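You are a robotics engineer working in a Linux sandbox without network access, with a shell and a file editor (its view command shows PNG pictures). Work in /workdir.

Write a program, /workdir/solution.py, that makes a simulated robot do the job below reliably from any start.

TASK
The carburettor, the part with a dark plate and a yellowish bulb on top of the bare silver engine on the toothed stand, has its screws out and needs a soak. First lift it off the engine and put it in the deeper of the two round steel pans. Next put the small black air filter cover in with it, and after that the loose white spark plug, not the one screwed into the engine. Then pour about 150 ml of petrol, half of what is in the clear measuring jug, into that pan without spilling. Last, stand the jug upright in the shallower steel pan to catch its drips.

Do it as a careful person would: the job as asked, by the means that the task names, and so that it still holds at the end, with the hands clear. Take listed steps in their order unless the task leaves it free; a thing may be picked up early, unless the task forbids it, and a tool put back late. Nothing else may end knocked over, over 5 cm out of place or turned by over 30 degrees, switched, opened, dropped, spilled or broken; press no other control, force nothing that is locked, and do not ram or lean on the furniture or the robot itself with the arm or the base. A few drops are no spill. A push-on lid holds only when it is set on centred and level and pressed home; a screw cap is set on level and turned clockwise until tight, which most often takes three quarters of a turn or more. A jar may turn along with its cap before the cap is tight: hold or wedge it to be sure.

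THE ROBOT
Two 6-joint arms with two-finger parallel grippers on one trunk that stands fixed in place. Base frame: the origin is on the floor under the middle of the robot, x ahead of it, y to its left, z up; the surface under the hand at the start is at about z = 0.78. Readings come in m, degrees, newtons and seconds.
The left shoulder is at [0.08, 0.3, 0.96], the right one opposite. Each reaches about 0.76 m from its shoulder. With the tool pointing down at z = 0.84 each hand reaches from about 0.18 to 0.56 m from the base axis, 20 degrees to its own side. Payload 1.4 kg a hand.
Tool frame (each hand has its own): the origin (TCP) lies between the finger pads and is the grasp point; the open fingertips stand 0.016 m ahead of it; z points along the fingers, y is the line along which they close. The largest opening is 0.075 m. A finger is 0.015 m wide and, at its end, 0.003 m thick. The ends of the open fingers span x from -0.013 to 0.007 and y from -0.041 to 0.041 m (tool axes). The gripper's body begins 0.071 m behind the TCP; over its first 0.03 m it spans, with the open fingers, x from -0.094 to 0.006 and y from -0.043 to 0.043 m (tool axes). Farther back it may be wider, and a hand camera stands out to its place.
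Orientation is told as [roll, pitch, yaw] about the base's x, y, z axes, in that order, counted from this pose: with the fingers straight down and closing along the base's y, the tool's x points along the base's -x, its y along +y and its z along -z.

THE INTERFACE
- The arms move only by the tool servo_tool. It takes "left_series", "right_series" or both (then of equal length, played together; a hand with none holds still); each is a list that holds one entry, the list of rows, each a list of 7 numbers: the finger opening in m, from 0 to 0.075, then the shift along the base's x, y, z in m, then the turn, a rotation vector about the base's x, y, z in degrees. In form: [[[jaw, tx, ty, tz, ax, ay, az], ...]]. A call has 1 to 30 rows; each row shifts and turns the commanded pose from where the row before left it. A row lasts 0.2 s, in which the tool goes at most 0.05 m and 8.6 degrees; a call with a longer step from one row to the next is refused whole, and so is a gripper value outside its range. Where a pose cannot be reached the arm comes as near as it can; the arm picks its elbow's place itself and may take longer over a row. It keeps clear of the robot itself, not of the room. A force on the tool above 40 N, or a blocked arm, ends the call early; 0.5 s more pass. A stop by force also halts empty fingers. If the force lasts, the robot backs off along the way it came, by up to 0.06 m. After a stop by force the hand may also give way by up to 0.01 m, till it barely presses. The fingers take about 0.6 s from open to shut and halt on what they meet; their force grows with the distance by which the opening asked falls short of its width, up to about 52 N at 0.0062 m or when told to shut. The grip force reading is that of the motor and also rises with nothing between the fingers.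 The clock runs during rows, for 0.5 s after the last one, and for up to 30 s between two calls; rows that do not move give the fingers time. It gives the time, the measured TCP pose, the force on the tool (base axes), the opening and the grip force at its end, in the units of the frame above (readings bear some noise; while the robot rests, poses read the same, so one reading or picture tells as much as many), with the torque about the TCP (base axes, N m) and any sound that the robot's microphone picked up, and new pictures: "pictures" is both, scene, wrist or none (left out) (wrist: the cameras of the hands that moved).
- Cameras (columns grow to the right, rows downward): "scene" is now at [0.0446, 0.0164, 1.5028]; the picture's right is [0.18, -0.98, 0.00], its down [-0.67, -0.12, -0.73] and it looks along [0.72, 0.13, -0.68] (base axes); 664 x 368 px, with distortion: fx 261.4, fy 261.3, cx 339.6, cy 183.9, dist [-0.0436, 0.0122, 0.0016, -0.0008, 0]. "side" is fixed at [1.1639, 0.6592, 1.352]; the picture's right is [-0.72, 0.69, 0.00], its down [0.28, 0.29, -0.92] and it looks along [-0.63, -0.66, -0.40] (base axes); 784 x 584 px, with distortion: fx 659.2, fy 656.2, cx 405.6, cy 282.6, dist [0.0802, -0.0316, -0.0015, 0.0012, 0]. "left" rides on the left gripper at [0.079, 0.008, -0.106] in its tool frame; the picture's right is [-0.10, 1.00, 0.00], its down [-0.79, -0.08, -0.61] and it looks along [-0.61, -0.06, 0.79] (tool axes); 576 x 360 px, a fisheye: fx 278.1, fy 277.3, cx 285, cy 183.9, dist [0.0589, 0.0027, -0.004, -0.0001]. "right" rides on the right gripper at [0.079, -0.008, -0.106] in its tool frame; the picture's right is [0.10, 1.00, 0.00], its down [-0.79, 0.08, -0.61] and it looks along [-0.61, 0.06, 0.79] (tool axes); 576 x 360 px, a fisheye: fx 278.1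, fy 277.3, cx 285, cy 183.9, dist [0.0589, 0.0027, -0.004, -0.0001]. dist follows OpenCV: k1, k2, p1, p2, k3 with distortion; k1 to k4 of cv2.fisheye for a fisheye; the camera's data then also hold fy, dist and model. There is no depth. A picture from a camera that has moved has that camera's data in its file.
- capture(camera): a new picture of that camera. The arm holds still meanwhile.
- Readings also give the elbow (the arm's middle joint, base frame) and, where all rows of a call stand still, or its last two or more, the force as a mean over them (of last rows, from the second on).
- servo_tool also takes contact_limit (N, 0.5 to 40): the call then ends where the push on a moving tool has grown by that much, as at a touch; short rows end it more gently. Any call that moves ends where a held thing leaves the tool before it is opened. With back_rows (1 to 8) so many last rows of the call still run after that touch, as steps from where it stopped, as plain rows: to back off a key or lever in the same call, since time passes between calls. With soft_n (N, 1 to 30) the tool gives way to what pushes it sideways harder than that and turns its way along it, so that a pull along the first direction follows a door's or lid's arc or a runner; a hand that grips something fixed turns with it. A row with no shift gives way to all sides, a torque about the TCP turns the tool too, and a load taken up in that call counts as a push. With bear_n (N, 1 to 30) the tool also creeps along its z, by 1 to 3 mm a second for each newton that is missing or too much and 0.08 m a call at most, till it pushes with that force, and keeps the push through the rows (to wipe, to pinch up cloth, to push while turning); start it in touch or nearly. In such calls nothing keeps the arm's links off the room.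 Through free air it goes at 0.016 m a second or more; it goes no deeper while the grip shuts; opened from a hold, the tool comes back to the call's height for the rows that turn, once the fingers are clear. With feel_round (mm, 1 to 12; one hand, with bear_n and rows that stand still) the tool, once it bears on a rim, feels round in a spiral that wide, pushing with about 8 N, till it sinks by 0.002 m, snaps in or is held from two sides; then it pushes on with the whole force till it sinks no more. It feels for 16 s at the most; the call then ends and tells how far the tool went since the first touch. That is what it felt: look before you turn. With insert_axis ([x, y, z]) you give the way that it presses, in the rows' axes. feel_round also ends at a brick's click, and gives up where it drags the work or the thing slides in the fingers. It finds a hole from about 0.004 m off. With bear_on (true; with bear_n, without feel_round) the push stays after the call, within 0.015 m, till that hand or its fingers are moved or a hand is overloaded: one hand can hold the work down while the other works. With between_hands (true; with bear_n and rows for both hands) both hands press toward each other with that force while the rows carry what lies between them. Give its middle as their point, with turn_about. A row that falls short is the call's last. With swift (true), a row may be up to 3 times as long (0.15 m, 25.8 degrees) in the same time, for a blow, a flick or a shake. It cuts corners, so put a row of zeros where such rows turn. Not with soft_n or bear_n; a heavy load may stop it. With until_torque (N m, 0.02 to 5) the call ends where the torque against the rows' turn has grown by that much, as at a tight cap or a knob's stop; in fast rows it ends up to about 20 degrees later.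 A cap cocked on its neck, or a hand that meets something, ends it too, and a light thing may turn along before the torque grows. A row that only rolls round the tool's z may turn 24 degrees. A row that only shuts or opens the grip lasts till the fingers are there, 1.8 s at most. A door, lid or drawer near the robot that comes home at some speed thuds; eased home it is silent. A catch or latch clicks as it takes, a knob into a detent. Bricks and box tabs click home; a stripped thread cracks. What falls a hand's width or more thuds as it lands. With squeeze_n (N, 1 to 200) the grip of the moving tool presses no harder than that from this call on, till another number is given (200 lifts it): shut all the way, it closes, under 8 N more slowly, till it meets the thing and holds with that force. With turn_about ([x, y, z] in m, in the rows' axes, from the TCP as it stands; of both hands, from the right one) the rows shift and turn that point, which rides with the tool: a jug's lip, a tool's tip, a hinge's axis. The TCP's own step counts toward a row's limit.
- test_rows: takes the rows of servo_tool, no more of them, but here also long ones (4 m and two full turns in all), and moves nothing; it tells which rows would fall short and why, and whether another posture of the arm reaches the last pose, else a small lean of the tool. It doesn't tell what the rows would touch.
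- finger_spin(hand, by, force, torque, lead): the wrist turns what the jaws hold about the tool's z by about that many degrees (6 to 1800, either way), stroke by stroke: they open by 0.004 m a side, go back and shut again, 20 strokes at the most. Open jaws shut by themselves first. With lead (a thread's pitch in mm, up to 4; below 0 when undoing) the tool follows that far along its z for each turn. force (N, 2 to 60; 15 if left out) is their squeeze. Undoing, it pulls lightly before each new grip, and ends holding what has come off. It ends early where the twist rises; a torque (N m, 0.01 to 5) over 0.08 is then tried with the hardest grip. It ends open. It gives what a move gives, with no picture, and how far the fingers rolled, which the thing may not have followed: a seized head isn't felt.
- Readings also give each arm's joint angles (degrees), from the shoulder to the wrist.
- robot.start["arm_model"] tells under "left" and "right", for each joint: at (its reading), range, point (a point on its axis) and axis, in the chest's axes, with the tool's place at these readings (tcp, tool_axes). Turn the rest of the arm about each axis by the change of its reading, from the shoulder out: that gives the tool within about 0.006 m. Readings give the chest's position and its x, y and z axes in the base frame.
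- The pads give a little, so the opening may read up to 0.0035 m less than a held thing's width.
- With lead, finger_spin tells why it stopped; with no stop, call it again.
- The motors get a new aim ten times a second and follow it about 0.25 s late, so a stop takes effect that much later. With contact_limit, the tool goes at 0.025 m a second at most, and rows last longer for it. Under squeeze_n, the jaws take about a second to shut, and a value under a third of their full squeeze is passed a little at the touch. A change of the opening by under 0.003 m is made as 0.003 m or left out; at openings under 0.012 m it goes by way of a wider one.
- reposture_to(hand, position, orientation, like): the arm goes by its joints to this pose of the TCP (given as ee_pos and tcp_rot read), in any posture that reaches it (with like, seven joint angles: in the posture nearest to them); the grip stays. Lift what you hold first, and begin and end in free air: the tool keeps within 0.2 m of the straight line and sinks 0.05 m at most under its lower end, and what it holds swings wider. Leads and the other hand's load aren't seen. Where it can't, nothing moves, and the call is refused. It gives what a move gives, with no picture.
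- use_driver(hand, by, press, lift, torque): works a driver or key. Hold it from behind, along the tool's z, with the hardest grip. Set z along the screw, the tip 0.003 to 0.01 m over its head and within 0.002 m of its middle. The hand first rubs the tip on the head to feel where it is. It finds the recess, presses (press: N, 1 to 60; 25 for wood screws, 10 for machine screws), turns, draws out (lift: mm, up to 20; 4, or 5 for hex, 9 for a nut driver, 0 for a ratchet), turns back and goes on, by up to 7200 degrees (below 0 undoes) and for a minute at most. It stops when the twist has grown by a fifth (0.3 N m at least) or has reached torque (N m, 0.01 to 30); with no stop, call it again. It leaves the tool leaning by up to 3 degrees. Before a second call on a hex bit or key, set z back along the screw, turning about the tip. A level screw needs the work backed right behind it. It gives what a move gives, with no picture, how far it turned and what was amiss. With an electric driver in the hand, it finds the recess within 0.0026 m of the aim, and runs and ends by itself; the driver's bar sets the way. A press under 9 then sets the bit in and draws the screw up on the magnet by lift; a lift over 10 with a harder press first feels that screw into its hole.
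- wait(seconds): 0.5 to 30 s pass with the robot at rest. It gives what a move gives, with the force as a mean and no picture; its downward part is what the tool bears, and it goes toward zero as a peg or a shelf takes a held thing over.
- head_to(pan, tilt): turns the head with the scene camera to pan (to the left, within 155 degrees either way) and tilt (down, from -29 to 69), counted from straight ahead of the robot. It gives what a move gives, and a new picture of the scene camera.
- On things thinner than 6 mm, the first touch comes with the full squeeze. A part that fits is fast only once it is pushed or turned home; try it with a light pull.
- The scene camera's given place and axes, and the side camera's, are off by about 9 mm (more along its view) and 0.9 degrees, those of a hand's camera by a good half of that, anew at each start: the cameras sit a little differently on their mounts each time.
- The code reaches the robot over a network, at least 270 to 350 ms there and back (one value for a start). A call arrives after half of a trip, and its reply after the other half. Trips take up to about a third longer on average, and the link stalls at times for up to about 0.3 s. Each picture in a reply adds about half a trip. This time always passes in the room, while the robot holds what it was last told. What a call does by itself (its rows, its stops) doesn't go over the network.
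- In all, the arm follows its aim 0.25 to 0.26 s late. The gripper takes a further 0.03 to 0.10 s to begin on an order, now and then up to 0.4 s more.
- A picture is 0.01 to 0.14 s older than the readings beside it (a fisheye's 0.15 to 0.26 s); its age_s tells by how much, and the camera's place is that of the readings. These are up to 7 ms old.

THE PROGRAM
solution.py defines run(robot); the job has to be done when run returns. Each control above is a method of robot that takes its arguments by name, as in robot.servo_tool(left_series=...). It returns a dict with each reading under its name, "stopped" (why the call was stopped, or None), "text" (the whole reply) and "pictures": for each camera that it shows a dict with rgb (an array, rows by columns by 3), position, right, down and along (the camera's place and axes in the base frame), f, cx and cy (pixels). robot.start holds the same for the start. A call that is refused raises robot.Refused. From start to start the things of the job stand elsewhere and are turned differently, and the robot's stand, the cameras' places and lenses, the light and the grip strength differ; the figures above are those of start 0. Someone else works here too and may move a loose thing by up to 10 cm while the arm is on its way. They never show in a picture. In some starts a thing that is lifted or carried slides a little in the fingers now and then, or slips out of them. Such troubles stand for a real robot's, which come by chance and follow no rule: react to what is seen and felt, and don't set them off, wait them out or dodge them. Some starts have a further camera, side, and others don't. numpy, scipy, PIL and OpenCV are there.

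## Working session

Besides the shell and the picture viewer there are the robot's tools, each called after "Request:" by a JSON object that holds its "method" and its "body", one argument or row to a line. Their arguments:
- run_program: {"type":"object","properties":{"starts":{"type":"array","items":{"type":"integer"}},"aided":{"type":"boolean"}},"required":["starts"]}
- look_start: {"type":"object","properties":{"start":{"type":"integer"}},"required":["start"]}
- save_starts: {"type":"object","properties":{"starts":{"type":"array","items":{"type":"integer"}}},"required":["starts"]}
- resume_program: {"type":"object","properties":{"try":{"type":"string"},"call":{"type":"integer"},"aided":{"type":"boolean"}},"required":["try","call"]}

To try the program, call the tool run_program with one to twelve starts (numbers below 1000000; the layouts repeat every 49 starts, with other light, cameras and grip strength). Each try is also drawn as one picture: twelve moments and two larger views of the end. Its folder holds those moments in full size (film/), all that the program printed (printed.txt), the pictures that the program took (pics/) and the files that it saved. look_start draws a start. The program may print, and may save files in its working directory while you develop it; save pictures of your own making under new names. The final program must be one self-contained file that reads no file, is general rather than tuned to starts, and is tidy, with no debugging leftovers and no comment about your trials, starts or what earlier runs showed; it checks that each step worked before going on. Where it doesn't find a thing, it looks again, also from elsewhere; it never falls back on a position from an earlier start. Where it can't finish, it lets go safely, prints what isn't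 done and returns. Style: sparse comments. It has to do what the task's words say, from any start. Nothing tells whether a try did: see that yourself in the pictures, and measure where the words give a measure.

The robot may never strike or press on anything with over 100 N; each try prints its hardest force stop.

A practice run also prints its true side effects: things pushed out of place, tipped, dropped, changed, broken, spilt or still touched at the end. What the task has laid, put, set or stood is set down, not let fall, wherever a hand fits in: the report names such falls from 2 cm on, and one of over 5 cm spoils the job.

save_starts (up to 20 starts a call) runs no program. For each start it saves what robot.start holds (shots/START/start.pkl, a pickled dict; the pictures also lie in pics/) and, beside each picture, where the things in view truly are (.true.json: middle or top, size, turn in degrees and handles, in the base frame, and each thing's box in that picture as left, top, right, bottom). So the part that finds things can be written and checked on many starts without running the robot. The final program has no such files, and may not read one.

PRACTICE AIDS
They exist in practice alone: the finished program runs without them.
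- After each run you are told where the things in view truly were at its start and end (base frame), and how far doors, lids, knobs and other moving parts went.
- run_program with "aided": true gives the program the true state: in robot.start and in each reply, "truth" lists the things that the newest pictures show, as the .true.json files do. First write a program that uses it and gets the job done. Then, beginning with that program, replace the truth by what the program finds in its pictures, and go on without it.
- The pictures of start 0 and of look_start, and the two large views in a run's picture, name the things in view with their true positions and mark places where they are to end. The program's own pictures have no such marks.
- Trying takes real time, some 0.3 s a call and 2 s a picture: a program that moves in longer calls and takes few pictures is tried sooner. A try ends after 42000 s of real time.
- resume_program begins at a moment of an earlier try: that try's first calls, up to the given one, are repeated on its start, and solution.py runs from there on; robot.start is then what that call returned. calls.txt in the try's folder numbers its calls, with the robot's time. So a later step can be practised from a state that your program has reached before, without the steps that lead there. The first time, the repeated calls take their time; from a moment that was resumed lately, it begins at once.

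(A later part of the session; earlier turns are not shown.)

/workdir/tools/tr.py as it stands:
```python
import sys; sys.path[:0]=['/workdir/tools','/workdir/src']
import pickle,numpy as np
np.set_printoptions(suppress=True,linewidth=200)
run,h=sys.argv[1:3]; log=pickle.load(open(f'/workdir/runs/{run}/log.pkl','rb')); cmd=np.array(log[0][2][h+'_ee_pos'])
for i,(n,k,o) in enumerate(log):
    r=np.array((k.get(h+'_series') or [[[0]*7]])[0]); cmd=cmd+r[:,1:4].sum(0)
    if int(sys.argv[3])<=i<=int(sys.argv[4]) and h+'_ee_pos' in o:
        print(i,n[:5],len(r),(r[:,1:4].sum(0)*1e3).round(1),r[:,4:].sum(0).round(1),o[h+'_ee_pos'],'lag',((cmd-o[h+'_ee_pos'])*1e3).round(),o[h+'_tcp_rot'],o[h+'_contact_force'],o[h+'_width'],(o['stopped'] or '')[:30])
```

View /workdir/v/a.png

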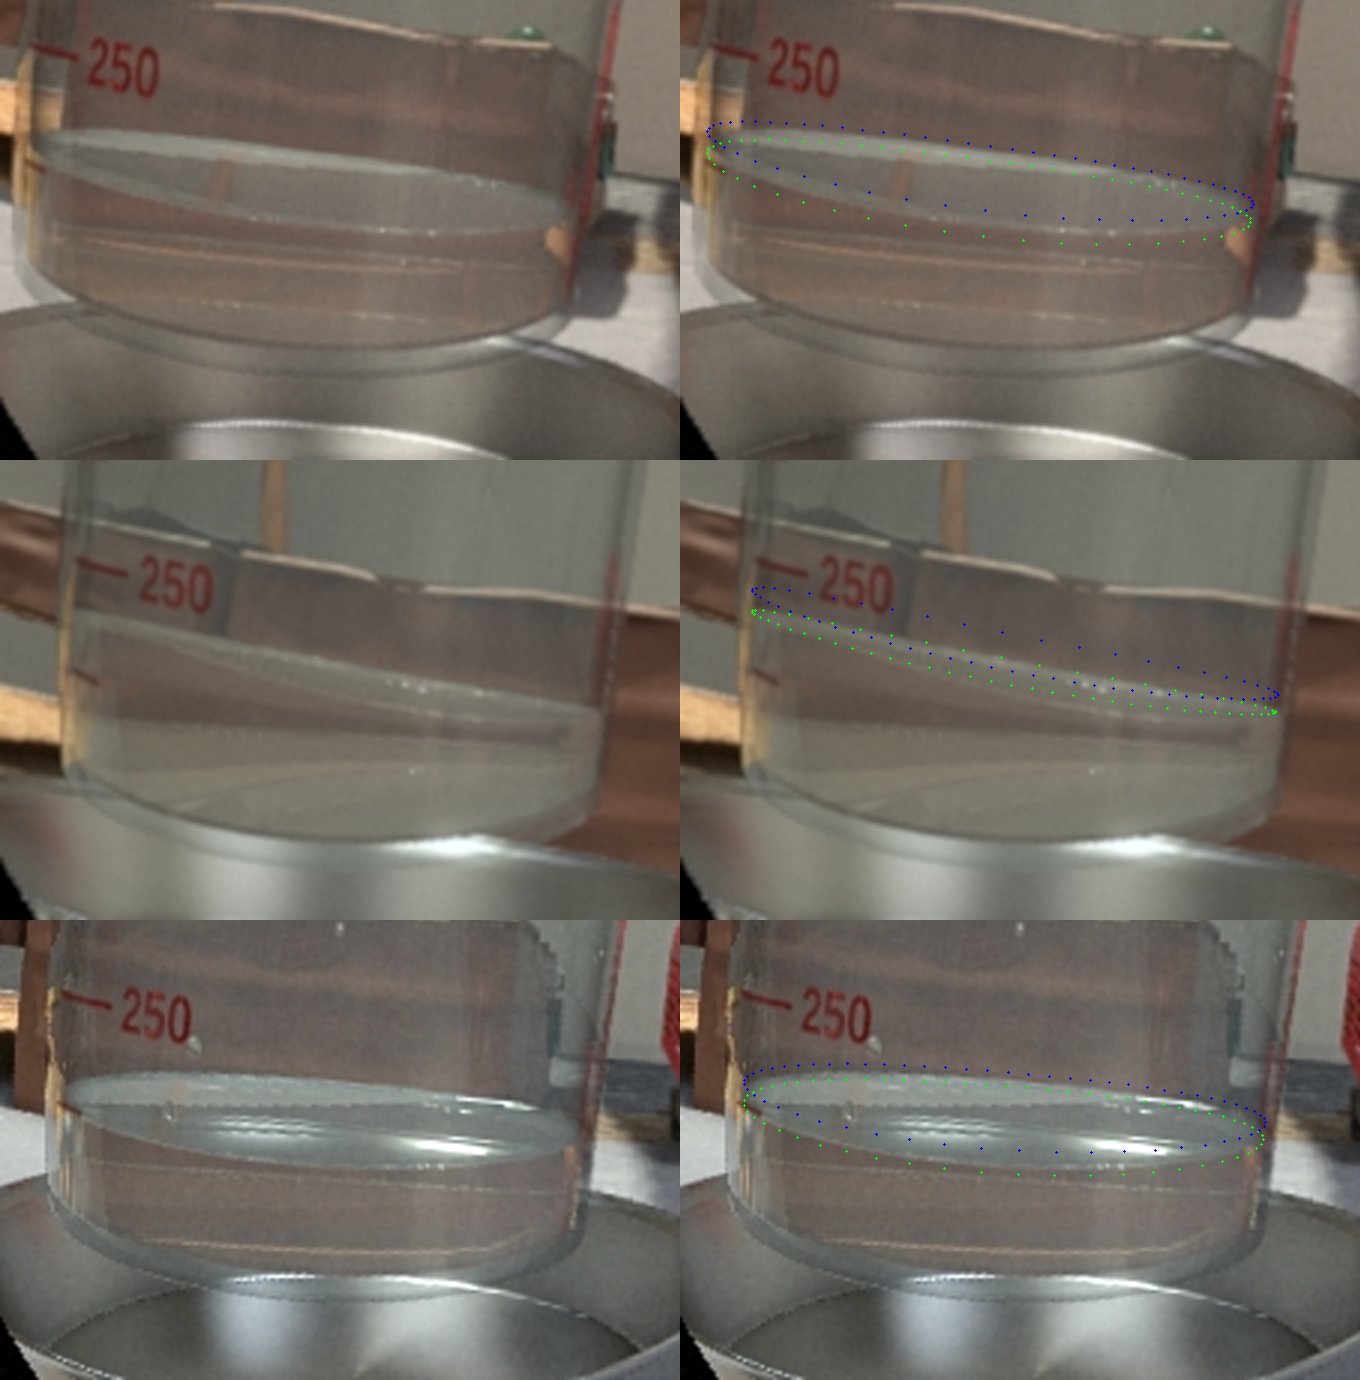

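```bash
cd /workdir; for s in 0 28; do echo == $s; grep -B5 -A6 "no proper hold" runs/019_start$s/diag.txt | cut -c1-170; done; echo == 19; head -14 runs/019_start19/diag.txt | cut -c1-170; echo == 25; grep -v petrol runs/019_start25/diag.txt | head -42 | cut -c1-170
```

```text
== 0
[94] release carb [-11.   9.  28.]
[99] after carb 2 0.39 was err -2,-2,6 yaw -0 tilt 0/0 now err -3,2,-0 yaw 2 tilt 2/0
[109] identify cover 3 0.59 err -2,2,0 yaw 1 tilt 0/0 guess err -0,5,0 yaw 12 tilt 0/0 3s
[116] track cover False was err -2,2,0 yaw 1 tilt 0/0 now err -1,1,-0 yaw 1 tilt 0/0 2s
[121] track cover False was err -1,1,-0 yaw 1 tilt 0/0 now err -1,1,-0 yaw 1 tilt 0/0 2s
[135] Trouble: the fingers have no proper hold
[147] identify tin 3 0.06 err 30,244,-0 yaw 0 tilt 0/0 guess err 68,217,-1 yaw 0 tilt 0/0 1s
[156] identify tin 3 0.06 err 31,244,-0 yaw 0 tilt 0/0 guess err 68,217,-1 yaw 0 tilt 0/0 1s
[160] identify tin 2 0.14 err 278,-156,-1 yaw 0 tilt 0/0 guess err 276,-163,-1 yaw 0 tilt 0/0 1s
[166] identify tin 3 0.53 err 1,0,-1 yaw 0 tilt 0/0 guess err 0,1,-1 yaw 0 tilt 0/0 1s
[176] identify cover 3 0.53 err -2,2,0 yaw 0 tilt 0/0 guess err -10,-4,0 yaw -179 tilt 180/0 12s
[182] track cover False was err -2,2,0 yaw 0 tilt 0/0 now err -1,1,-1 yaw 0 tilt 0/0 2s
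== 28
[148] release cover [-19.   1.  58.]
[153] after cover 2 0.37 was err 1,-1,4 yaw 2 tilt 0/0 now err 2,-1,-0 yaw 1 tilt 2/0
[163] identify plug 3 0.49 err -4,1,1 yaw -1 tilt 90/90 guess err -4,-2,1 yaw -15 tilt 90/90 2s
[168] track plug False was err -4,1,1 yaw -1 tilt 90/90 now err -4,1,1 yaw -1 tilt 90/90 1s
[172] track plug False was err -4,1,1 yaw -1 tilt 90/90 now err -4,1,1 yaw -1 tilt 90/90 1s
[181] Trouble: the fingers have no proper hold
[191] identify tin 2 0.08 err 158,45,-1 yaw 0 tilt 0/0 guess err 189,27,-1 yaw 0 tilt 0/0 1s
[201] identify tin 2 0.13 err 150,38,-0 yaw 0 tilt 1/0 guess err 189,31,-1 yaw 0 tilt 0/0 1s
[207] identify tin 3 0.55 err 1,-0,-1 yaw 0 tilt 0/0 guess err 1,-1,-1 yaw 0 tilt 0/0 1s
[217] identify plug 3 0.45 err -3,1,1 yaw 0 tilt 90/90 guess err -4,-1,1 yaw -13 tilt 90/90 5s
[226] track plug False was err -3,1,1 yaw 0 tilt 90/90 now err -3,1,1 yaw 0 tilt 90/90 1s
[230] track plug False was err -3,1,1 yaw 0 tilt 90/90 now err -3,1,1 yaw 0 tilt 90/90 1s
== 19
[-1] cwd /workdir/runs/019_start19 {'carb': 22}
[48] identify tin 3 0.52 err 1,0,0 yaw 0 tilt 0/0 guess err 0,1,-1 yaw 0 tilt 0/0 1s
[58] identify carb 3 0.40 err -1,1,-0 yaw -1 tilt 0/0 guess err -2,2,1 yaw -3 tilt 0/0 3s
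[63] track carb False was err -1,1,-0 yaw -1 tilt 0/0 now err 4,-1,-2 yaw -1 tilt 1/0 2s
[67] track carb False was err 4,-1,-2 yaw -1 tilt 1/0 now err 3,-3,-1 yaw -1 tilt 1/0 2s
[78] in_hand carb was err 4,-2,-3 yaw -1 tilt 2/2 now err 4,-4,-1 yaw -2 tilt 1/2 w 0.0588 1s
[80] Trouble: DEV DROP
[94] identify tin 3 0.54 err 1,1,-0 yaw 0 tilt 0/0 guess err 0,1,-1 yaw 0 tilt 0/0 1s
[104] identify carb 3 0.05 err 346,1590,1051 yaw 143 tilt 30/180 guess err 357,1587,1027 yaw 15 tilt 49/180 37s
[113] identify carb 3 0.04 err 325,1594,1048 yaw 157 tilt 48/180 guess err 357,1587,1027 yaw 15 tilt 49/180 33s
[118] identify carb 2 0.17 err 459,2094,801 yaw 128 tilt 129/180 guess err 493,1695,792 yaw -72 tilt 55/180 12s
[124] identify carb 3 0.07 err 1177,2125,788 yaw 168 tilt 168/180 guess err 459,2094,801 yaw 128 tilt 129/180 26s
[131] identify carb 3 0.15 err 668,2097,789 yaw 75 tilt 173/180 guess err 103,1703,798 yaw 101 tilt 103/180 29s
[138] identify carb 3 -0.03 err 1169,2122,791 yaw -170 tilt 141/180 guess err 668,2097,789 yaw 75 tilt 173/180 32s
== 25
[-1] cwd /workdir/runs/019_start25 {}
[48] identify tin 3 0.18 err 25,85,-0 yaw 0 tilt 0/0 guess err 23,85,-1 yaw 0 tilt 0/0 1s
[60] identify tin 3 0.46 err 2,-2,0 yaw 0 tilt 0/0 guess err -1,1,-1 yaw 0 tilt 0/0 1s
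[70] identify carb 3 0.37 err -6,-1,1 yaw 0 tilt 0/0 guess err -6,2,1 yaw -3 tilt 0/0 3s
[75] track carb False was err -6,-1,1 yaw 0 tilt 0/0 now err -2,-3,-1 yaw 1 tilt 1/0 3s
[79] track carb False was err -2,-3,-1 yaw 1 tilt 1/0 now err -0,-5,-2 yaw -1 tilt 1/0 3s
[90] in_hand carb was err 1,-4,-2 yaw -0 tilt 3/2 now err 2,-6,-1 yaw -1 tilt 2/2 w 0.0586 1s
[95] in_hand carb was err 1,-8,3 yaw -1 tilt 0/1 now err 0,-8,3 yaw -1 tilt 1/1 w 0.0586 1s
[96] track tin False was err 2,-2,0 yaw 0 tilt 0/0 now err 3,-4,1 yaw 0 tilt 0/0 3s
[103] release carb [-10.  10.  25.]
[108] after carb 2 0.28 was err 2,-7,5 yaw -1 tilt 0/0 now err -2,-0,2 yaw 2 tilt 2/0
[118] identify cover 3 0.48 err -3,-0,0 yaw 0 tilt 1/0 guess err -3,0,0 yaw 4 tilt 0/0 3s
[123] track cover False was err -3,-0,0 yaw 0 tilt 1/0 now err -2,1,-0 yaw -0 tilt 1/0 2s
[129] track cover False was err -2,1,-0 yaw -0 tilt 1/0 now err -2,1,-0 yaw 0 tilt 1/0 2s
[138] in_hand cover was err -2,0,-1 yaw 0 tilt 2/1 now err -3,0,0 yaw 1 tilt 2/1 w 0.0592 1s
[144] in_hand cover was err 1,-2,1 yaw 1 tilt 12/13 now err 1,-2,1 yaw 1 tilt 12/13 w 0.0592 1s
[145] track tin False was err 3,-4,1 yaw 0 tilt 0/0 now err 1,-3,-1 yaw 0 tilt 0/0 3s
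[154] release cover [-18.  15.  69.]
[159] after cover 2 0.21 was err 2,2,15 yaw 1 tilt 12/0 now err 5,9,14 yaw 6 tilt 12/0
[170] identify cover 3 0.35 err 1,-3,1 yaw -1 tilt 0/0 guess err -6,10,8 yaw 11 tilt 138/0 16s
[180] identify cover 3 0.35 err -0,-3,2 yaw -0 tilt 0/0 guess err -6,12,8 yaw 167 tilt 138/0 13s
[186] identify cover 3 0.35 err 30,1,-28 yaw -172 tilt 102/0 guess err 23,-42,-37 yaw 113 tilt 0/0 17s
[194] identify cover 3 0.20 err -122,576,-30 yaw -18 tilt 126/0 guess err -108,595,-15 yaw 77 tilt 105/0 11s
[203] identify plug 3 0.43 err -2,-1,1 yaw -1 tilt 90/90 guess err -2,-4,1 yaw 0 tilt 90/90 2s
[208] track plug False was err -2,-1,1 yaw -1 tilt 90/90 now err -2,-1,1 yaw -1 tilt 90/90 1s
[215] track plug False was err -2,-1,1 yaw -1 tilt 90/90 now err -2,-1,1 yaw -1 tilt 90/90 1s
[231] track tin False was err 1,-3,-1 yaw 0 tilt 0/0 now err -0,-6,-0 yaw 0 tilt 0/0 3s
[236] release plug [54. -6. 25.]
[241] after plug 2 0.25 was err -3,-7,13 yaw -91 tilt 78/90 now err 3,-17,9 yaw -94 tilt 93/90
[252] identify dish 3 0.34 err 4,-1,-1 yaw 0 tilt 1/0 guess err 5,-3,-1 yaw 0 tilt 0/0 1s
[262] identify tin 3 0.50 err 0,-3,-0 yaw 0 tilt 1/0 guess err 2,-3,-1 yaw 0 tilt 0/0 1s
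[272] identify jug 3 0.32 err 1,-3,1 yaw 0 tilt 0/0 guess err 3,-2,0 yaw -0 tilt 0/0 5s
[277] track jug False was err 1,-3,1 yaw 0 tilt 0/0 now err -0,-2,3 yaw 1 tilt 0/0 3s
[284] track jug False was err -0,-2,3 yaw 1 tilt 0/0 now err 0,-2,3 yaw -0 tilt 0/0 3s
[296] release jug [-216. -161.   78.]
[306] identify jug 3 0.37 err 2,-4,1 yaw 1 tilt 0/0 guess err 6,-2,0 yaw 11 tilt 0/0 4s
[312] track jug False was err 2,-4,1 yaw 1 tilt 0/0 now err 1,-4,1 yaw -2 tilt 0/0 3s
[316] track jug False was err 1,-4,1 yaw -2 tilt 0/0 now err 1,-1,1 yaw -2 tilt 0/0 3s
[323] in_hand jug was err -2,-2,3 yaw -4 tilt 5/5 now err -0,-4,3 yaw -3 tilt 5/5 w 0.0096 1s
[326] track tin False was err 0,-3,-0 yaw 0 tilt 1/0 now err 0,-3,-0 yaw 0 tilt 1/0 1s
[335] in_hand jug was err 1,-5,4 yaw -3 tilt 39/38 now err 1,-2,4 yaw -1 tilt 38/38 w 0.0096 2s
[339] track tin False was err 0,-3,-0 yaw 0 tilt 1/0 now err 0,-3,-0 yaw 0 tilt 1/0 2s
```

```bash
cd /workdir && python tools/tr.py 019_start17 right 316 342 | cut -c1-190; python tools/tr.py 019_start25 right 360 372 | cut -c1-190
```

```text
316 servo 1 [-4.7 -1.1 -4.1] [-0.1  0.5 -0.5] [0.7494, -0.3355, 0.9123] lag [ 5. -2. 27.] [-0.5, -67.1, 19.6] [5.5, -0.2, -1.4] 0.0095 
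317 servo 2 [ 0.7 -1.  15.5] [-0.2 -1.5  0. ] [0.7488, -0.3367, 0.9141] lag [ 7. -2. 41.] [-0.9, -67.4, 19.9] [1.1, -0.4, -5.2] 0.0095 
318 servo 1 [0.3 0.  2.7] [-0.  -0.2  0. ] [0.7493, -0.3368, 0.9182] lag [ 7. -1. 39.] [-1.3, -67.6, 20.2] [2.8, -0.6, -5.0] 0.0095 
321 servo 2 [ 0.4 -1.5 13.8] [ 0.  -1.6  0.2] [0.7514, -0.3392, 0.932] lag [ 5. -1. 39.] [-3.2, -69.0, 22.0] [1.5, 0.0, -3.7] 0.0095 
322 servo 4 [ -1.6   0.9 -22.5] [ 0.2 -0.   0.2] [0.7488, -0.339, 0.9148] lag [ 6.  0. 34.] [-3.4, -69.5, 22.2] [9.4, -0.7, -2.4] 0.0095 
323 servo 1 [ 0.9  0.6 -4.7] [0.1 0.4 0.2] [0.7489, -0.3389, 0.9146] lag [ 7.  1. 30.] [-3.5, -69.5, 22.3] [-9.4, 2.3, -4.5] 0.0095 
324 servo 1 [ 0.5  0.3 -3.1] [0.1 0.3 0.1] [0.7493, -0.3382, 0.9147] lag [ 7.  0. 26.] [-3.7, -69.6, 22.5] [-7.8, 1.2, -1.9] 0.0095 
325 servo 9 [  0.6  -0.1 -27.8] [0.1 0.6 0.2] [0.7513, -0.338, 0.8989] lag [ 5. -0. 14.] [-3.2, -69.8, 22.5] [-7.0, 0.6, -0.2] 0.0095 
326 servo 1 [-0.5 -0.1 -3.9] [-0.   0.2 -0.1] [0.7523, -0.3384, 0.8994] lag [ 4.  0. 10.] [-3.9, -70.3, 23.1] [-8.5, 1.9, -0.5] 0.0095 
327 servo 8 [-0.1 -0.  45.1] [ 0. -0. -0.] [0.7505, -0.3374, 0.9151] lag [ 5. -1. 39.] [-0.9, -68.4, 20.4] [8.7, -0.3, -5.6] 0.0095 
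328 wait 1 [0. 0. 0.] [0 0 0] [0.7505, -0.3378, 0.9148] lag [ 5. -0. 40.] [-0.9, -68.4, 20.3] [1.5, 0.0, -3.3] 0.0095 
329 servo 1 [-1.3  0.5  1.4] [-0.4 -0.9 -0. ] [0.7504, -0.3378, 0.9216] lag [ 4.  0. 34.] [-1.9, -69.1, 21.3] [17.0, -1.8, -4.3] 0.0095 
330 servo 4 [0.1 1.3 8.6] [-0.4  0.3 -0.1] [0.7489, -0.337, 0.9287] lag [ 6.  1. 36.] [-2.6, -68.8, 22.1] [-1.4, 0.7, -5.0] 0.0095 
331 servo 1 [1.5 0.5 1.3] [-0.1  0.2 -0.3] [0.7509, -0.3362, 0.9346] lag [ 5.  0. 31.] [-3.6, -69.2, 22.9] [-12.9, 1.3, -4.0] 0.0095 
332 servo 1 [-0.4 -0.2 -3.7] [ 0.1  0.6 -0.1] [0.7509, -0.3379, 0.9386] lag [ 5.  2. 23.] [-3.5, -68.9, 22.5] [-6.6, 0.6, -4.9] 0.0095 
333 servo 1 [-0.4  1.2 -7.4] [0.2 0.4 0.1] [0.7502, -0.3366, 0.9314] lag [ 5.  2. 23.] [-3.3, -68.7, 22.3] [8.3, -1.8, -0.5] 0.0095 
336 servo 1 [ 0.7  2.6 -1.3] [0.1 0.4 1. ] [0.7497, -0.3357, 0.933] lag [ 6.  4. 20.] [-2.7, -68.5, 21.9] [-1.3, 0.8, -2.0] 0.0095 
337 servo 6 [  1.3   1.7 -25.4] [-0.   0.1  0.9] [0.753, -0.3341, 0.916] lag [ 4.  4. 12.] [-3.0, -68.9, 22.9] [1.4, -0.2, 0.8] 0.0095 
338 servo 1 [-1.8  0.1 -7.4] [-0.1  0.5  0.1] [0.7502, -0.3334, 0.9052] lag [ 5.  3. 15.] [-3.0, -68.2, 23.5] [-17.3, 2.9, -2.5] 0.0095 
339 servo 6 [  0.9  -0.6 -20.2] [ 0.2 -0.1 -0.5] [0.7516, -0.3337, 0.8894] lag [ 5.  3. 11.] [-3.5, -68.5, 24.0] [-1.8, 0.4, -0.4] 0.0095 
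340 servo 1 [-0.5 -0.2 -3.9] [ 0.2  0.2 -0.5] [0.752, -0.3336, 0.8878] lag [4. 2. 9.] [-3.0, -68.9, 23.2] [8.1, -1.9, -1.7] 0.0095 
341 servo 2 [0. 0. 0.] [0. 0. 0.] [0.7549, -0.3333, 0.8915] lag [1. 2. 5.] [-3.0, -70.1, 23.0] [-2.1, 0.5, -0.8] 0.0266 
342 servo 8 [-38.3 -15.9  16.7] [-0.1  0.1 -0. ] [0.718, -0.3448, 0.9044] lag [-0. -2.  9.] [-0.3, -70.0, 20.7] [5.9, -0.1, -1.7] 0.0266 
360 servo 1 [0.1 0.3 8.4] [-0.1 -0.4  0.1] [0.7581, -0.3491, 0.9232] lag [ 7.  4. 40.] [2.8, -69.4, 8.7] [1.1, -1.1, -4.8] 0.0096 
361 servo 1 [ 0.1 -0.1  3.1] [-0.1 -0.2  0. ] [0.7583, -0.3495, 0.9241] lag [ 7.  4. 43.] [2.7, -69.5, 8.8] [-0.6, -1.1, -4.3] 0.0096 
364 servo 2 [-1.   5.1 10.5] [ 0.1 -1.3  0.7] [0.7579, -0.3454, 0.9309] lag [ 7.  5. 46.] [2.9, -70.3, 8.9] [0.6, -0.3, -3.8] 0.0096 
365 servo 4 [ -0.4   1.  -18.8] [-0.1 -0.5  0.4] [0.758, -0.3436, 0.92] lag [ 6.  4. 38.] [1.9, -71.2, 10.0] [7.7, -1.7, -1.7] 0.0096 
366 servo 1 [-0.4 -0.7 -6.9] [0.  0.4 0.2] [0.7561, -0.3436, 0.9127] lag [ 7.  3. 39.] [2.0, -70.9, 9.9] [-4.5, 0.8, -3.4] 0.0096 
367 servo 6 [  1.5  -0.8 -23.2] [0.1 0.2 0.3] [0.7588, -0.343, 0.9104] lag [ 6.  2. 18.] [1.5, -72.3, 11.0] [-0.8, 0.2, 0.0] 0.0096 
368 servo 1 [-0.2 -0.2 -3.9] [-0.   0.3 -0.1] [0.759, -0.3429, 0.9065] lag [ 6.  2. 18.] [1.4, -72.4, 11.1] [0.6, 0.2, -0.3] 0.0096 
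369 servo 8 [-0.3 -0.  45. ] [-0.  0.  0.] [0.7576, -0.3438, 0.9215] lag [ 7.  3. 48.] [3.5, -70.0, 9.0] [7.0, -0.6, -5.9] 0.0096 
370 wait 1 [0. 0. 0.] [0 0 0] [0.7577, -0.3424, 0.9208] lag [ 7.  1. 49.] [3.5, -70.0, 9.1] [0.2, -0.1, -5.0] 0.0096 
371 servo 1 [-1.3  0.4  0.7] [-0.3 -0.8 -0. ] [0.7581, -0.3426, 0.9263] lag [ 5.  2. 44.] [2.3, -70.8, 10.4] [9.9, -2.0, -2.8] 0.0096 
372 servo 4 [ 1.3 -5.4  6.2] [-0.1  0.1 -0.5] [0.759, -0.3458, 0.9345] lag [ 5. -0. 42.] [1.8, -71.1, 10.6] [-0.5, 0.6, -4.1] 0.0096 
```

```bash
cd /workdir && python tools/tr.py 019_start0 left 122 137 | cut -c1-190; python tools/tr.py 019_start0 left 186 197 | cut -c1-190; grep -A4 "^\[182" runs/019_start0/diag.txt | cut -c1-170;  python tools/tr.py 019_start28 left 173 182 | cut -c1-190; python tools/tr.py 019_start28 left 231 240 | cut -c1-190; python tools/tr.py 019_start19 left 76 82 | cut -c1-190
```

```text
122 servo 4 [  5.9  -8.7 -13.6] [ 0.2  0.2 -0.3] [0.5451, 0.4365, 0.834] lag [-1. -1. -8.] [-2.9, -28.7, -43.4] [-5.9, -1.5, 0.5] 0.075 
123 servo 1 [ 1.   0.6 -3.9] [0.2 0.1 0.4] [0.5456, 0.4371, 0.8297] lag [-1. -1. -8.] [-2.9, -28.2, -43.1] [0.7, 0.6, 1.6] 0.075 
124 servo 6 [ 10.4  -9.7 -24.3] [-0.  -0.2  0.1] [0.5546, 0.4259, 0.8032] lag [ 1.  0. -6.] [-3.2, -28.1, -43.0] [-5.8, -1.5, 1.4] 0.075 
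125 servo 1 [1.4 1.5 2.1] [ 0.1 -0.4  0.1] [0.5555, 0.4272, 0.8033] lag [ 1.  0. -4.] [-3.1, -28.2, -42.8] [-7.1, -3.3, 1.0] 0.075 
126 servo 2 [0. 0. 0.] [0. 0. 0.] [0.5591, 0.4263, 0.8058] lag [-2.  1. -6.] [-2.8, -29.1, -43.1] [-1.3, -0.4, 1.5] 0.0487 
127 wait 1 [0. 0. 0.] [0 0 0] [0.5592, 0.4263, 0.8058] lag [-2.  1. -6.] [-2.8, -29.1, -43.1] [-0.8, 0.4, 2.4] 0.0487 
128 servo 2 [0. 0. 0.] [0. 0. 0.] [0.559, 0.4268, 0.8057] lag [-2.  1. -6.] [-2.8, -29.0, -43.0] [-1.0, 1.2, 0.3] 0.0747 
129 servo 3 [-1.6  1.3  3.5] [-0.   0.1 -0. ] [0.5582, 0.4279, 0.8061] lag [-3.  1. -3.] [-2.8, -29.0, -42.9] [1.9, -0.8, -2.0] 0.0747 
130 servo 2 [0. 0. 0.] [0. 0. 0.] [0.5565, 0.4276, 0.8055] lag [-1.  1. -3.] [-3.1, -28.5, -42.7] [-0.8, -0.4, 1.0] 0.0496 
131 wait 1 [0. 0. 0.] [0 0 0] [0.5565, 0.4276, 0.8055] lag [-1.  1. -3.] [-3.1, -28.5, -42.7] [-1.3, -0.8, 0.9] 0.0496 
132 servo 2 [0. 0. 0.] [0. 0. 0.] [0.5565, 0.4275, 0.8055] lag [-1.  1. -3.] [-3.1, -28.5, -42.7] [-1.6, -0.6, 0.2] 0.0747 
133 servo 3 [-1.6  1.3  3.5] [-0.   0.1 -0. ] [0.5546, 0.4272, 0.8052] lag [-1.  3.  1.] [-3.5, -28.4, -42.5] [1.1, 0.2, -1.6] 0.0747 
134 servo 2 [0. 0. 0.] [0. 0. 0.] [0.5545, 0.4276, 0.8049] lag [-1.  3.  1.] [-3.4, -28.4, -42.6] [5.9, 1.4, -0.5] 0.0502 
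135 wait 1 [0. 0. 0.] [0 0 0] [0.5545, 0.4276, 0.8049] lag [-1.  3.  1.] [-3.4, -28.4, -42.6] [6.2, 0.9, -1.1] 0.0502 
136 wait 1 [0. 0. 0.] [0 0 0] [0.5545, 0.4276, 0.8049] lag [-1.  3.  1.] [-3.4, -28.4, -42.6] [6.5, 2.3, -0.5] 0.0502 
137 servo 2 [0. 0. 0.] [0. 0. 0.] [0.5545, 0.4276, 0.8049] lag [-1.  3.  1.] [-3.4, -28.4, -42.6] [5.4, 1.5, -0.3] 0.0663 
188 servo 4 [  7.   -8.8 -15. ] [-0.1  0.1 -0.8] [0.541, 0.4403, 0.8254] lag [ 1.  0. -9.] [-3.1, -28.6, -47.1] [3.4, 1.9, 2.0] 0.075 
189 servo 1 [-0.3  0.8 -4.2] [-0.1  0.2 -0.1] [0.5396, 0.4408, 0.8182] lag [ 2.  0. -6.] [-3.8, -28.4, -46.9] [1.5, 1.1, 1.2] 0.075 
190 servo 1 [1.  0.3 2.5] [ 0.2 -0.4  0. ] [0.5406, 0.4409, 0.8189] lag [ 2.  1. -4.] [-3.8, -28.4, -46.9] [-5.1, -2.7, 0.4] 0.075 
191 servo 1 [0.1 0.1 1.1] [ 0.1 -0.2  0. ] [0.5413, 0.4417, 0.8193] lag [ 1. -0. -3.] [-3.5, -28.5, -47.0] [-1.9, 0.2, -0.4] 0.075 
192 servo 6 [  8.4 -10.9 -22.7] [ 0.2 -0.1 -0. ] [0.5509, 0.4321, 0.8017] lag [-0. -1. -9.] [-2.6, -28.7, -47.7] [-5.9, -2.3, 2.2] 0.075 
193 servo 1 [-0.6 -0.7 -2.9] [-0.1  0.3  0.1] [0.5515, 0.4318, 0.7996] lag [-1. -2. -9.] [-2.4, -28.8, -47.7] [5.3, 2.5, 0.7] 0.075 
194 servo 2 [0. 0. 0.] [0. 0. 0.] [0.5512, 0.432, 0.7993] lag [-1. -2. -9.] [-2.5, -28.7, -47.7] [-1.8, -0.2, 1.3] 0.0555 
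195 wait 1 [0. 0. 0.] [0 0 0] [0.5512, 0.432, 0.7993] lag [-1. -2. -9.] [-2.5, -28.7, -47.7] [-0.4, 0.3, 1.7] 0.0555 
196 servo 10 [-0.2 -0.1 50. ] [-0.   0.1 -0. ] [0.5459, 0.4291, 0.831] lag [4. 1. 9.] [-4.8, -27.8, -46.6] [4.9, 2.4, -2.9] 0.0555 
[182] track cover False was err -2,2,0 yaw 0 tilt 0/0 now err -1,1,-1 yaw 0 tilt 0/0 2s
[187] track cover False was err -1,1,-1 yaw 0 tilt 0/0 now err -1,-0,-2 yaw -0 tilt 0/0 2s
[197] in_hand cover was err 1,1,-2 yaw 1 tilt 2/2 now err 0,1,-1 yaw -0 tilt 2/2 w 0.0555 1s
[207] in_hand cover was err 2,-2,-0 yaw -0 tilt 1/1 now err 1,-1,-0 yaw 0 tilt 0/1 w 0.0552 1s
[208] track tin False was err 1,0,-1 yaw 0 tilt 0/0 now err 1,0,0 yaw 0 tilt 1/0 3s
173 servo 4 [  4.2 -11.5 -13. ] [ 0.1  0.2 -0.3] [0.3948, 0.3467, 0.8263] lag [-3. -1. -0.] [-0.4, -43.2, -67.9] [-0.8, 0.7, 1.8] 0.0403 
174 servo 1 [-1.2  1.   0.7] [0.1 0.2 0.2] [0.3934, 0.3467, 0.8247] lag [-3.  0.  2.] [-1.1, -43.2, -67.3] [-0.1, -0.5, 0.6] 0.0403 
175 servo 1 [0.  1.1 2.1] [ 0.3 -0.2  0.1] [0.393, 0.3467, 0.8249] lag [-3.  1.  4.] [-1.7, -43.2, -66.5] [1.3, 1.1, -0.7] 0.0403 
176 servo 1 [0.4 1.  1.9] [ 0.4 -0.5 -0.2] [0.3929, 0.3466, 0.825] lag [-2.  2.  6.] [-1.3, -43.2, -67.1] [-0.5, 0.6, -1.1] 0.0403 
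177 servo 1 [0.4 0.9 1.4] [ 0.2 -0.2  0.1] [0.3932, 0.347, 0.8262] lag [-2.  3.  6.] [-1.0, -43.2, -67.1] [4.9, 2.7, -2.5] 0.0403 
178 servo 6 [  5.8 -16.5 -20.6] [ 0.2  0.  -0.3] [0.4017, 0.3316, 0.8147] lag [-5.  2. -3.] [0.9, -43.1, -69.0] [0.1, 0.8, 1.8] 0.0403 
179 servo 1 [-0.8 -0.4 -2.9] [-0.1  0.4  0.1] [0.4006, 0.3313, 0.8112] lag [-4.  2. -3.] [-0.1, -43.0, -67.8] [2.0, 1.8, 1.2] 0.0403 
180 servo 2 [0. 0. 0.] [0. 0. 0.] [0.4034, 0.3294, 0.8147] lag [-7.  4. -6.] [1.3, -43.7, -68.9] [-1.2, -1.3, 2.7] 0.0 
181 wait 1 [0. 0. 0.] [0 0 0] [0.4034, 0.3294, 0.8147] lag [-7.  4. -6.] [1.3, -43.7, -68.9] [-2.1, -1.7, 2.7] 0.0 
182 wait 1 [0. 0. 0.] [0 0 0] [0.4034, 0.3294, 0.8147] lag [-7.  4. -6.] [1.3, -43.7, -68.9] [-2.0, -1.5, 3.1] 0.0 
231 servo 4 [  5.7  10.6 -12.4] [ 0.3 -0.2  0.1] [0.3924, 0.3178, 0.8162] lag [-2.  5. -0.] [-11.3, -41.4, 72.0] [-0.3, -1.2, 3.2] 0.0399 
232 servo 6 [ 11.7  17.7 -18.6] [ 0.3 -0.2 -0.1] [0.4025, 0.3352, 0.7967] lag [-1.  5.  1.] [-11.3, -41.9, 72.2] [-0.2, -1.8, 3.1] 0.0399 
233 servo 1 [1.4 0.2 0.7] [-0.1 -0.1 -0.2] [0.4028, 0.3357, 0.7966] lag [0. 5. 2.] [-11.0, -42.1, 71.5] [-2.9, 0.0, 2.3] 0.0399 
234 servo 1 [ 1.2 -0.2  0.8] [-0.3 -0.2  0.2] [0.403, 0.3355, 0.7963] lag [1. 5. 3.] [-11.1, -41.8, 71.7] [-3.4, -1.4, 0.6] 0.0399 
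235 servo 2 [0. 0. 0.] [0. 0. 0.] [0.4038, 0.336, 0.7964] lag [1. 4. 3.] [-11.3, -41.8, 71.8] [-2.8, 0.1, 2.8] 0.0198 
236 wait 1 [0. 0. 0.] [0 0 0] [0.404, 0.3361, 0.7965] lag [0. 4. 2.] [-11.3, -41.8, 71.9] [-2.3, -0.6, 2.2] 0.0198 
237 servo 10 [-0.3  0.1 49.8] [0. 0. 0.] [0.3997, 0.3367, 0.8395] lag [4. 3. 9.] [-10.0, -41.2, 71.0] [0.0, -1.0, -3.5] 0.0178 
239 servo 30 [  20.6 -222.1   46.3] [  5.7   3.2 -52.2] [0.4202, 0.1186, 0.8916] lag [ 4. -1.  3.] [-4.6, -36.7, 16.5] [-4.6, 4.2, -0.7] 0.0175 
240 servo 30 [  -2.3 -106.8  -41.8] [ 11.1  16.2 -99.2] [0.4244, 0.0113, 0.8524] lag [-2. -0.  1.] [-7.3, -23.8, -82.4] [-0.6, -1.1, 0.2] 0.0175 
76 wait 1 [0. 0. 0.] [0 0 0] [0.4485, 0.1878, 1.0699] lag [-0. -1. -4.] [2.7, -39.9, -37.1] [-0.2, 0.1, 1.7] 0.0588 
77 servo 10 [-0.3  0.1 49.7] [ 0.  0. -0.] [0.4453, 0.1889, 1.1073] lag [ 3. -2.  8.] [1.6, -38.0, -36.4] [-4.6, 1.1, -5.8] 0.0588 
79 servo 12 [ -41.  -131.7  -35.2] [  2.4   1.3 -23. ] [0.4083, 0.0602, 1.07] lag [-1. -5. 10.] [1.9, -35.3, -59.3] [2.3, -0.6, -0.3] 0.0588 
80 servo 5 [-22.  -18.7 -12.8] [ 0.2  2.3 -3.6] [0.3879, 0.0383, 1.0645] lag [-3. -1.  3.] [-0.1, -35.8, -61.9] [0.6, -0.7, 0.2] 0.0 
81 wait 1 [0. 0. 0.] [0 0 0] [0.3879, 0.0383, 1.0645] lag [-3. -1.  3.] [-0.1, -35.8, -61.9] [1.4, -0.2, -0.8] 0.0 
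82 servo 2 [0. 0. 0.] [0. 0. 0.] [0.388, 0.0377, 1.0649] lag [-3. -1.  2.] [0.0, -36.0, -61.9] [3.0, -2.0, 2.6] 0.0159 
```

```bash
cd /workdir && for s in 35 20 26 18; do echo == $s; grep -E "identify (carb|cover|plug)|after|release|Trouble" runs/019_start$s/diag.txt | grep -v jug | sed -E 's/ guess err/ G/; s/ err / /g' | cut -c1-130; done; for s in 0 17 23 28; do echo == $s; grep -E "after" runs/019_start$s/diag.txt | sed -E 's/ guess err/ G/; s/ err / /g' | cut -c1-130; done
```

```text
== 35
[59] identify carb 3 0.37 -7,2,3 yaw 1 tilt 1/0 G -3,1,1 yaw -3 tilt 0/0 2s
[91] release carb [-11.   9.  29.]
[96] after carb 2 0.39 was -5,-7,9 yaw -1 tilt 0/0 now -3,1,-1 yaw 2 tilt 2/0
[106] identify cover 3 0.59 -2,2,0 yaw -0 tilt 0/0 G -4,2,0 yaw 11 tilt 0/0 3s
[138] release cover [-12.  14.  60.]
[143] after cover 2 0.34 was 1,2,6 yaw 1 tilt 1/4 now 1,-1,-1 yaw 1 tilt 4/4
[154] identify plug 3 0.45 -3,1,1 yaw -1 tilt 90/90 G -2,-2,1 yaw 0 tilt 90/90 2s
[187] release plug [ 35. -29.  32.]
[192] after plug 2 0.40 was 6,6,20 yaw -0 tilt 115/102 now 8,2,10 yaw 65 tilt 70/102
== 20
[58] identify carb 3 0.39 -4,-0,2 yaw -1 tilt 0/0 G -5,-0,1 yaw -3 tilt 0/0 3s
[77] Trouble: DEV DROP
[101] identify carb 3 0.40 -2,-0,1 yaw -1 tilt 0/0 G -35,6,33 yaw -131 tilt 103/0 36s
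[146] release carb [-14.  10.  24.]
[151] after carb 2 0.40 was -6,-9,2 yaw -2 tilt 0/0 now -3,1,-0 yaw 2 tilt 2/0
[162] identify cover 3 0.54 -0,1,0 yaw -1 tilt 0/0 G 0,4,0 yaw -3 tilt 0/0 3s
[202] release cover [-15.  18.  56.]
[207] after cover 2 0.34 was 1,0,3 yaw 0 tilt 0/0 now 1,-1,0 yaw -1 tilt 1/0
[218] identify plug 3 0.47 -1,0,1 yaw -2 tilt 90/90 G -2,-4,1 yaw 0 tilt 90/90 1s
[252] release plug [ 34. -32.  28.]
[257] after plug 2 0.29 was 1,1,9 yaw 135 tilt 90/65 now 14,3,7 yaw 130 tilt 111/65
== 26
[58] identify carb 3 0.41 -3,2,2 yaw -1 tilt 0/0 G -2,2,1 yaw -3 tilt 0/0 4s
[76] Trouble: DEV DROP
[100] identify carb 3 0.35 -15,1,-15 yaw 27 tilt 60/0 G 71,16,-114 yaw -166 tilt 49/0 36s
[107] identify carb 3 0.43 -3,3,1 yaw 1 tilt 1/0 G -15,1,-15 yaw 27 tilt 60/0 36s
[140] release carb [-14.   3.  26.]
[145] after carb 2 0.43 was -3,-3,4 yaw -4 tilt 0/0 now -3,3,0 yaw 1 tilt 2/0
[155] identify cover 3 0.54 2,1,0 yaw -1 tilt 0/0 G 0,1,0 yaw -3 tilt 0/0 2s
[190] release cover [-18.  10.  54.]
[195] after cover 2 0.37 was -1,0,-1 yaw -0 tilt 0/0 now 1,2,0 yaw 0 tilt 1/0
[206] identify plug 3 0.48 1,2,1 yaw -2 tilt 90/90 G 0,0,1 yaw -15 tilt 90/90 2s
[238] release plug [ 36. -30.  26.]
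[243] after plug 2 0.32 was -1,5,13 yaw -7 tilt 90/102 now -1,19,18 yaw -15 tilt 124/102
== 18
[58] identify carb 3 0.32 -7,2,1 yaw 1 tilt 1/0 G -4,1,1 yaw -3 tilt 0/0 3s
[88] release carb [-12.   2.  24.]
[93] after carb 2 0.38 was -0,-5,3 yaw -0 tilt 0/0 now -1,4,0 yaw 2 tilt 3/0
[104] identify cover 3 0.58 -2,2,0 yaw -0 tilt 0/0 G 3,4,0 yaw 12 tilt 0/0 2s
[142] release cover [-14.   9.  58.]
[147] after cover 2 0.25 was 2,-2,2 yaw 0 tilt 0/0 now 7,-2,-5 yaw -2 tilt 4/0
[158] identify cover 3 0.34 3,2,-1 yaw 0 tilt 0/0 G -5,5,7 yaw -174 tilt 138/0 16s
[168] identify cover 3 0.34 3,2,-0 yaw -0 tilt 0/0 G -5,5,7 yaw -174 tilt 138/0 16s
[177] identify cover 3 0.24 -129,489,-28 yaw 1 tilt 119/0 G -115,463,-33 yaw -6 tilt 138/0 10s
[185] identify cover 3 0.32 16,5,-13 yaw 132 tilt 96/0 G 31,-17,-38 yaw 144 tilt 0/0 10s
[195] identify plug 3 0.42 -0,0,1 yaw -1 tilt 90/90 G 0,-4,1 yaw 0 tilt 90/90 1s
[227] release plug [ 42. -19.  25.]
[232] after plug 2 0.19 was 8,9,11 yaw -1 tilt 90/102 now 18,9,12 yaw -13 tilt 126/102
== 0
[99] after carb 2 0.39 was -2,-2,6 yaw -0 tilt 0/0 now -3,2,-0 yaw 2 tilt 2/0
[221] after cover 2 0.45 was 0,-3,3 yaw -0 tilt 0/0 now 1,-0,0 yaw 0 tilt 2/0
[274] after plug 2 0.29 was 9,-8,19 yaw 99 tilt 79/90 now 17,-7,12 yaw 67 tilt 78/90
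[408] after jug 3 0.23 was -2,4,-1 yaw -7 tilt 0/0 now 3,-1,1 yaw 0 tilt 3/0
== 17
[96] after carb 2 0.42 was 2,-6,3 yaw -1 tilt 0/0 now -1,2,-2 yaw 1 tilt 2/0
[148] after cover 2 0.41 was 3,3,1 yaw 0 tilt 0/4 now 4,1,-2 yaw 0 tilt 4/4
[199] after plug 2 0.23 was 1,5,13 yaw 51 tilt 90/90 now 4,17,13 yaw 8 tilt 142/90
[349] after jug 3 0.30 was 4,0,4 yaw -2 tilt 0/0 now 3,-0,2 yaw 0 tilt 1/0
== 23
[93] after carb 2 0.43 was -2,-6,6 yaw -0 tilt 0/0 now -2,2,-1 yaw 1 tilt 3/0
[139] after cover 2 0.36 was 1,-3,2 yaw -0 tilt 0/0 now 2,-1,1 yaw 1 tilt 2/0
[192] after plug 2 0.22 was 7,-1,9 yaw 9 tilt 90/90 now 7,3,13 yaw 19 tilt 138/90
[353] after jug 3 0.28 was -3,-7,4 yaw -1 tilt 0/0 now 2,-3,-0 yaw 2 tilt 1/0
== 28
[92] after carb 2 0.37 was 1,-3,3 yaw -3 tilt 0/0 now -2,-0,0 yaw 1 tilt 2/0
[153] after cover 2 0.37 was 1,-1,4 yaw 2 tilt 0/0 now 2,-1,-0 yaw 1 tilt 2/0
[257] after plug 2 0.17 was 16,-0,20 yaw 89 tilt 90/103 now 16,12,11 yaw 93 tilt 60/103
[379] after jug 2 0.26 was -6,-2,1 yaw -4 tilt 0/0 now 3,-0,-0 yaw -1 tilt 0/0
```

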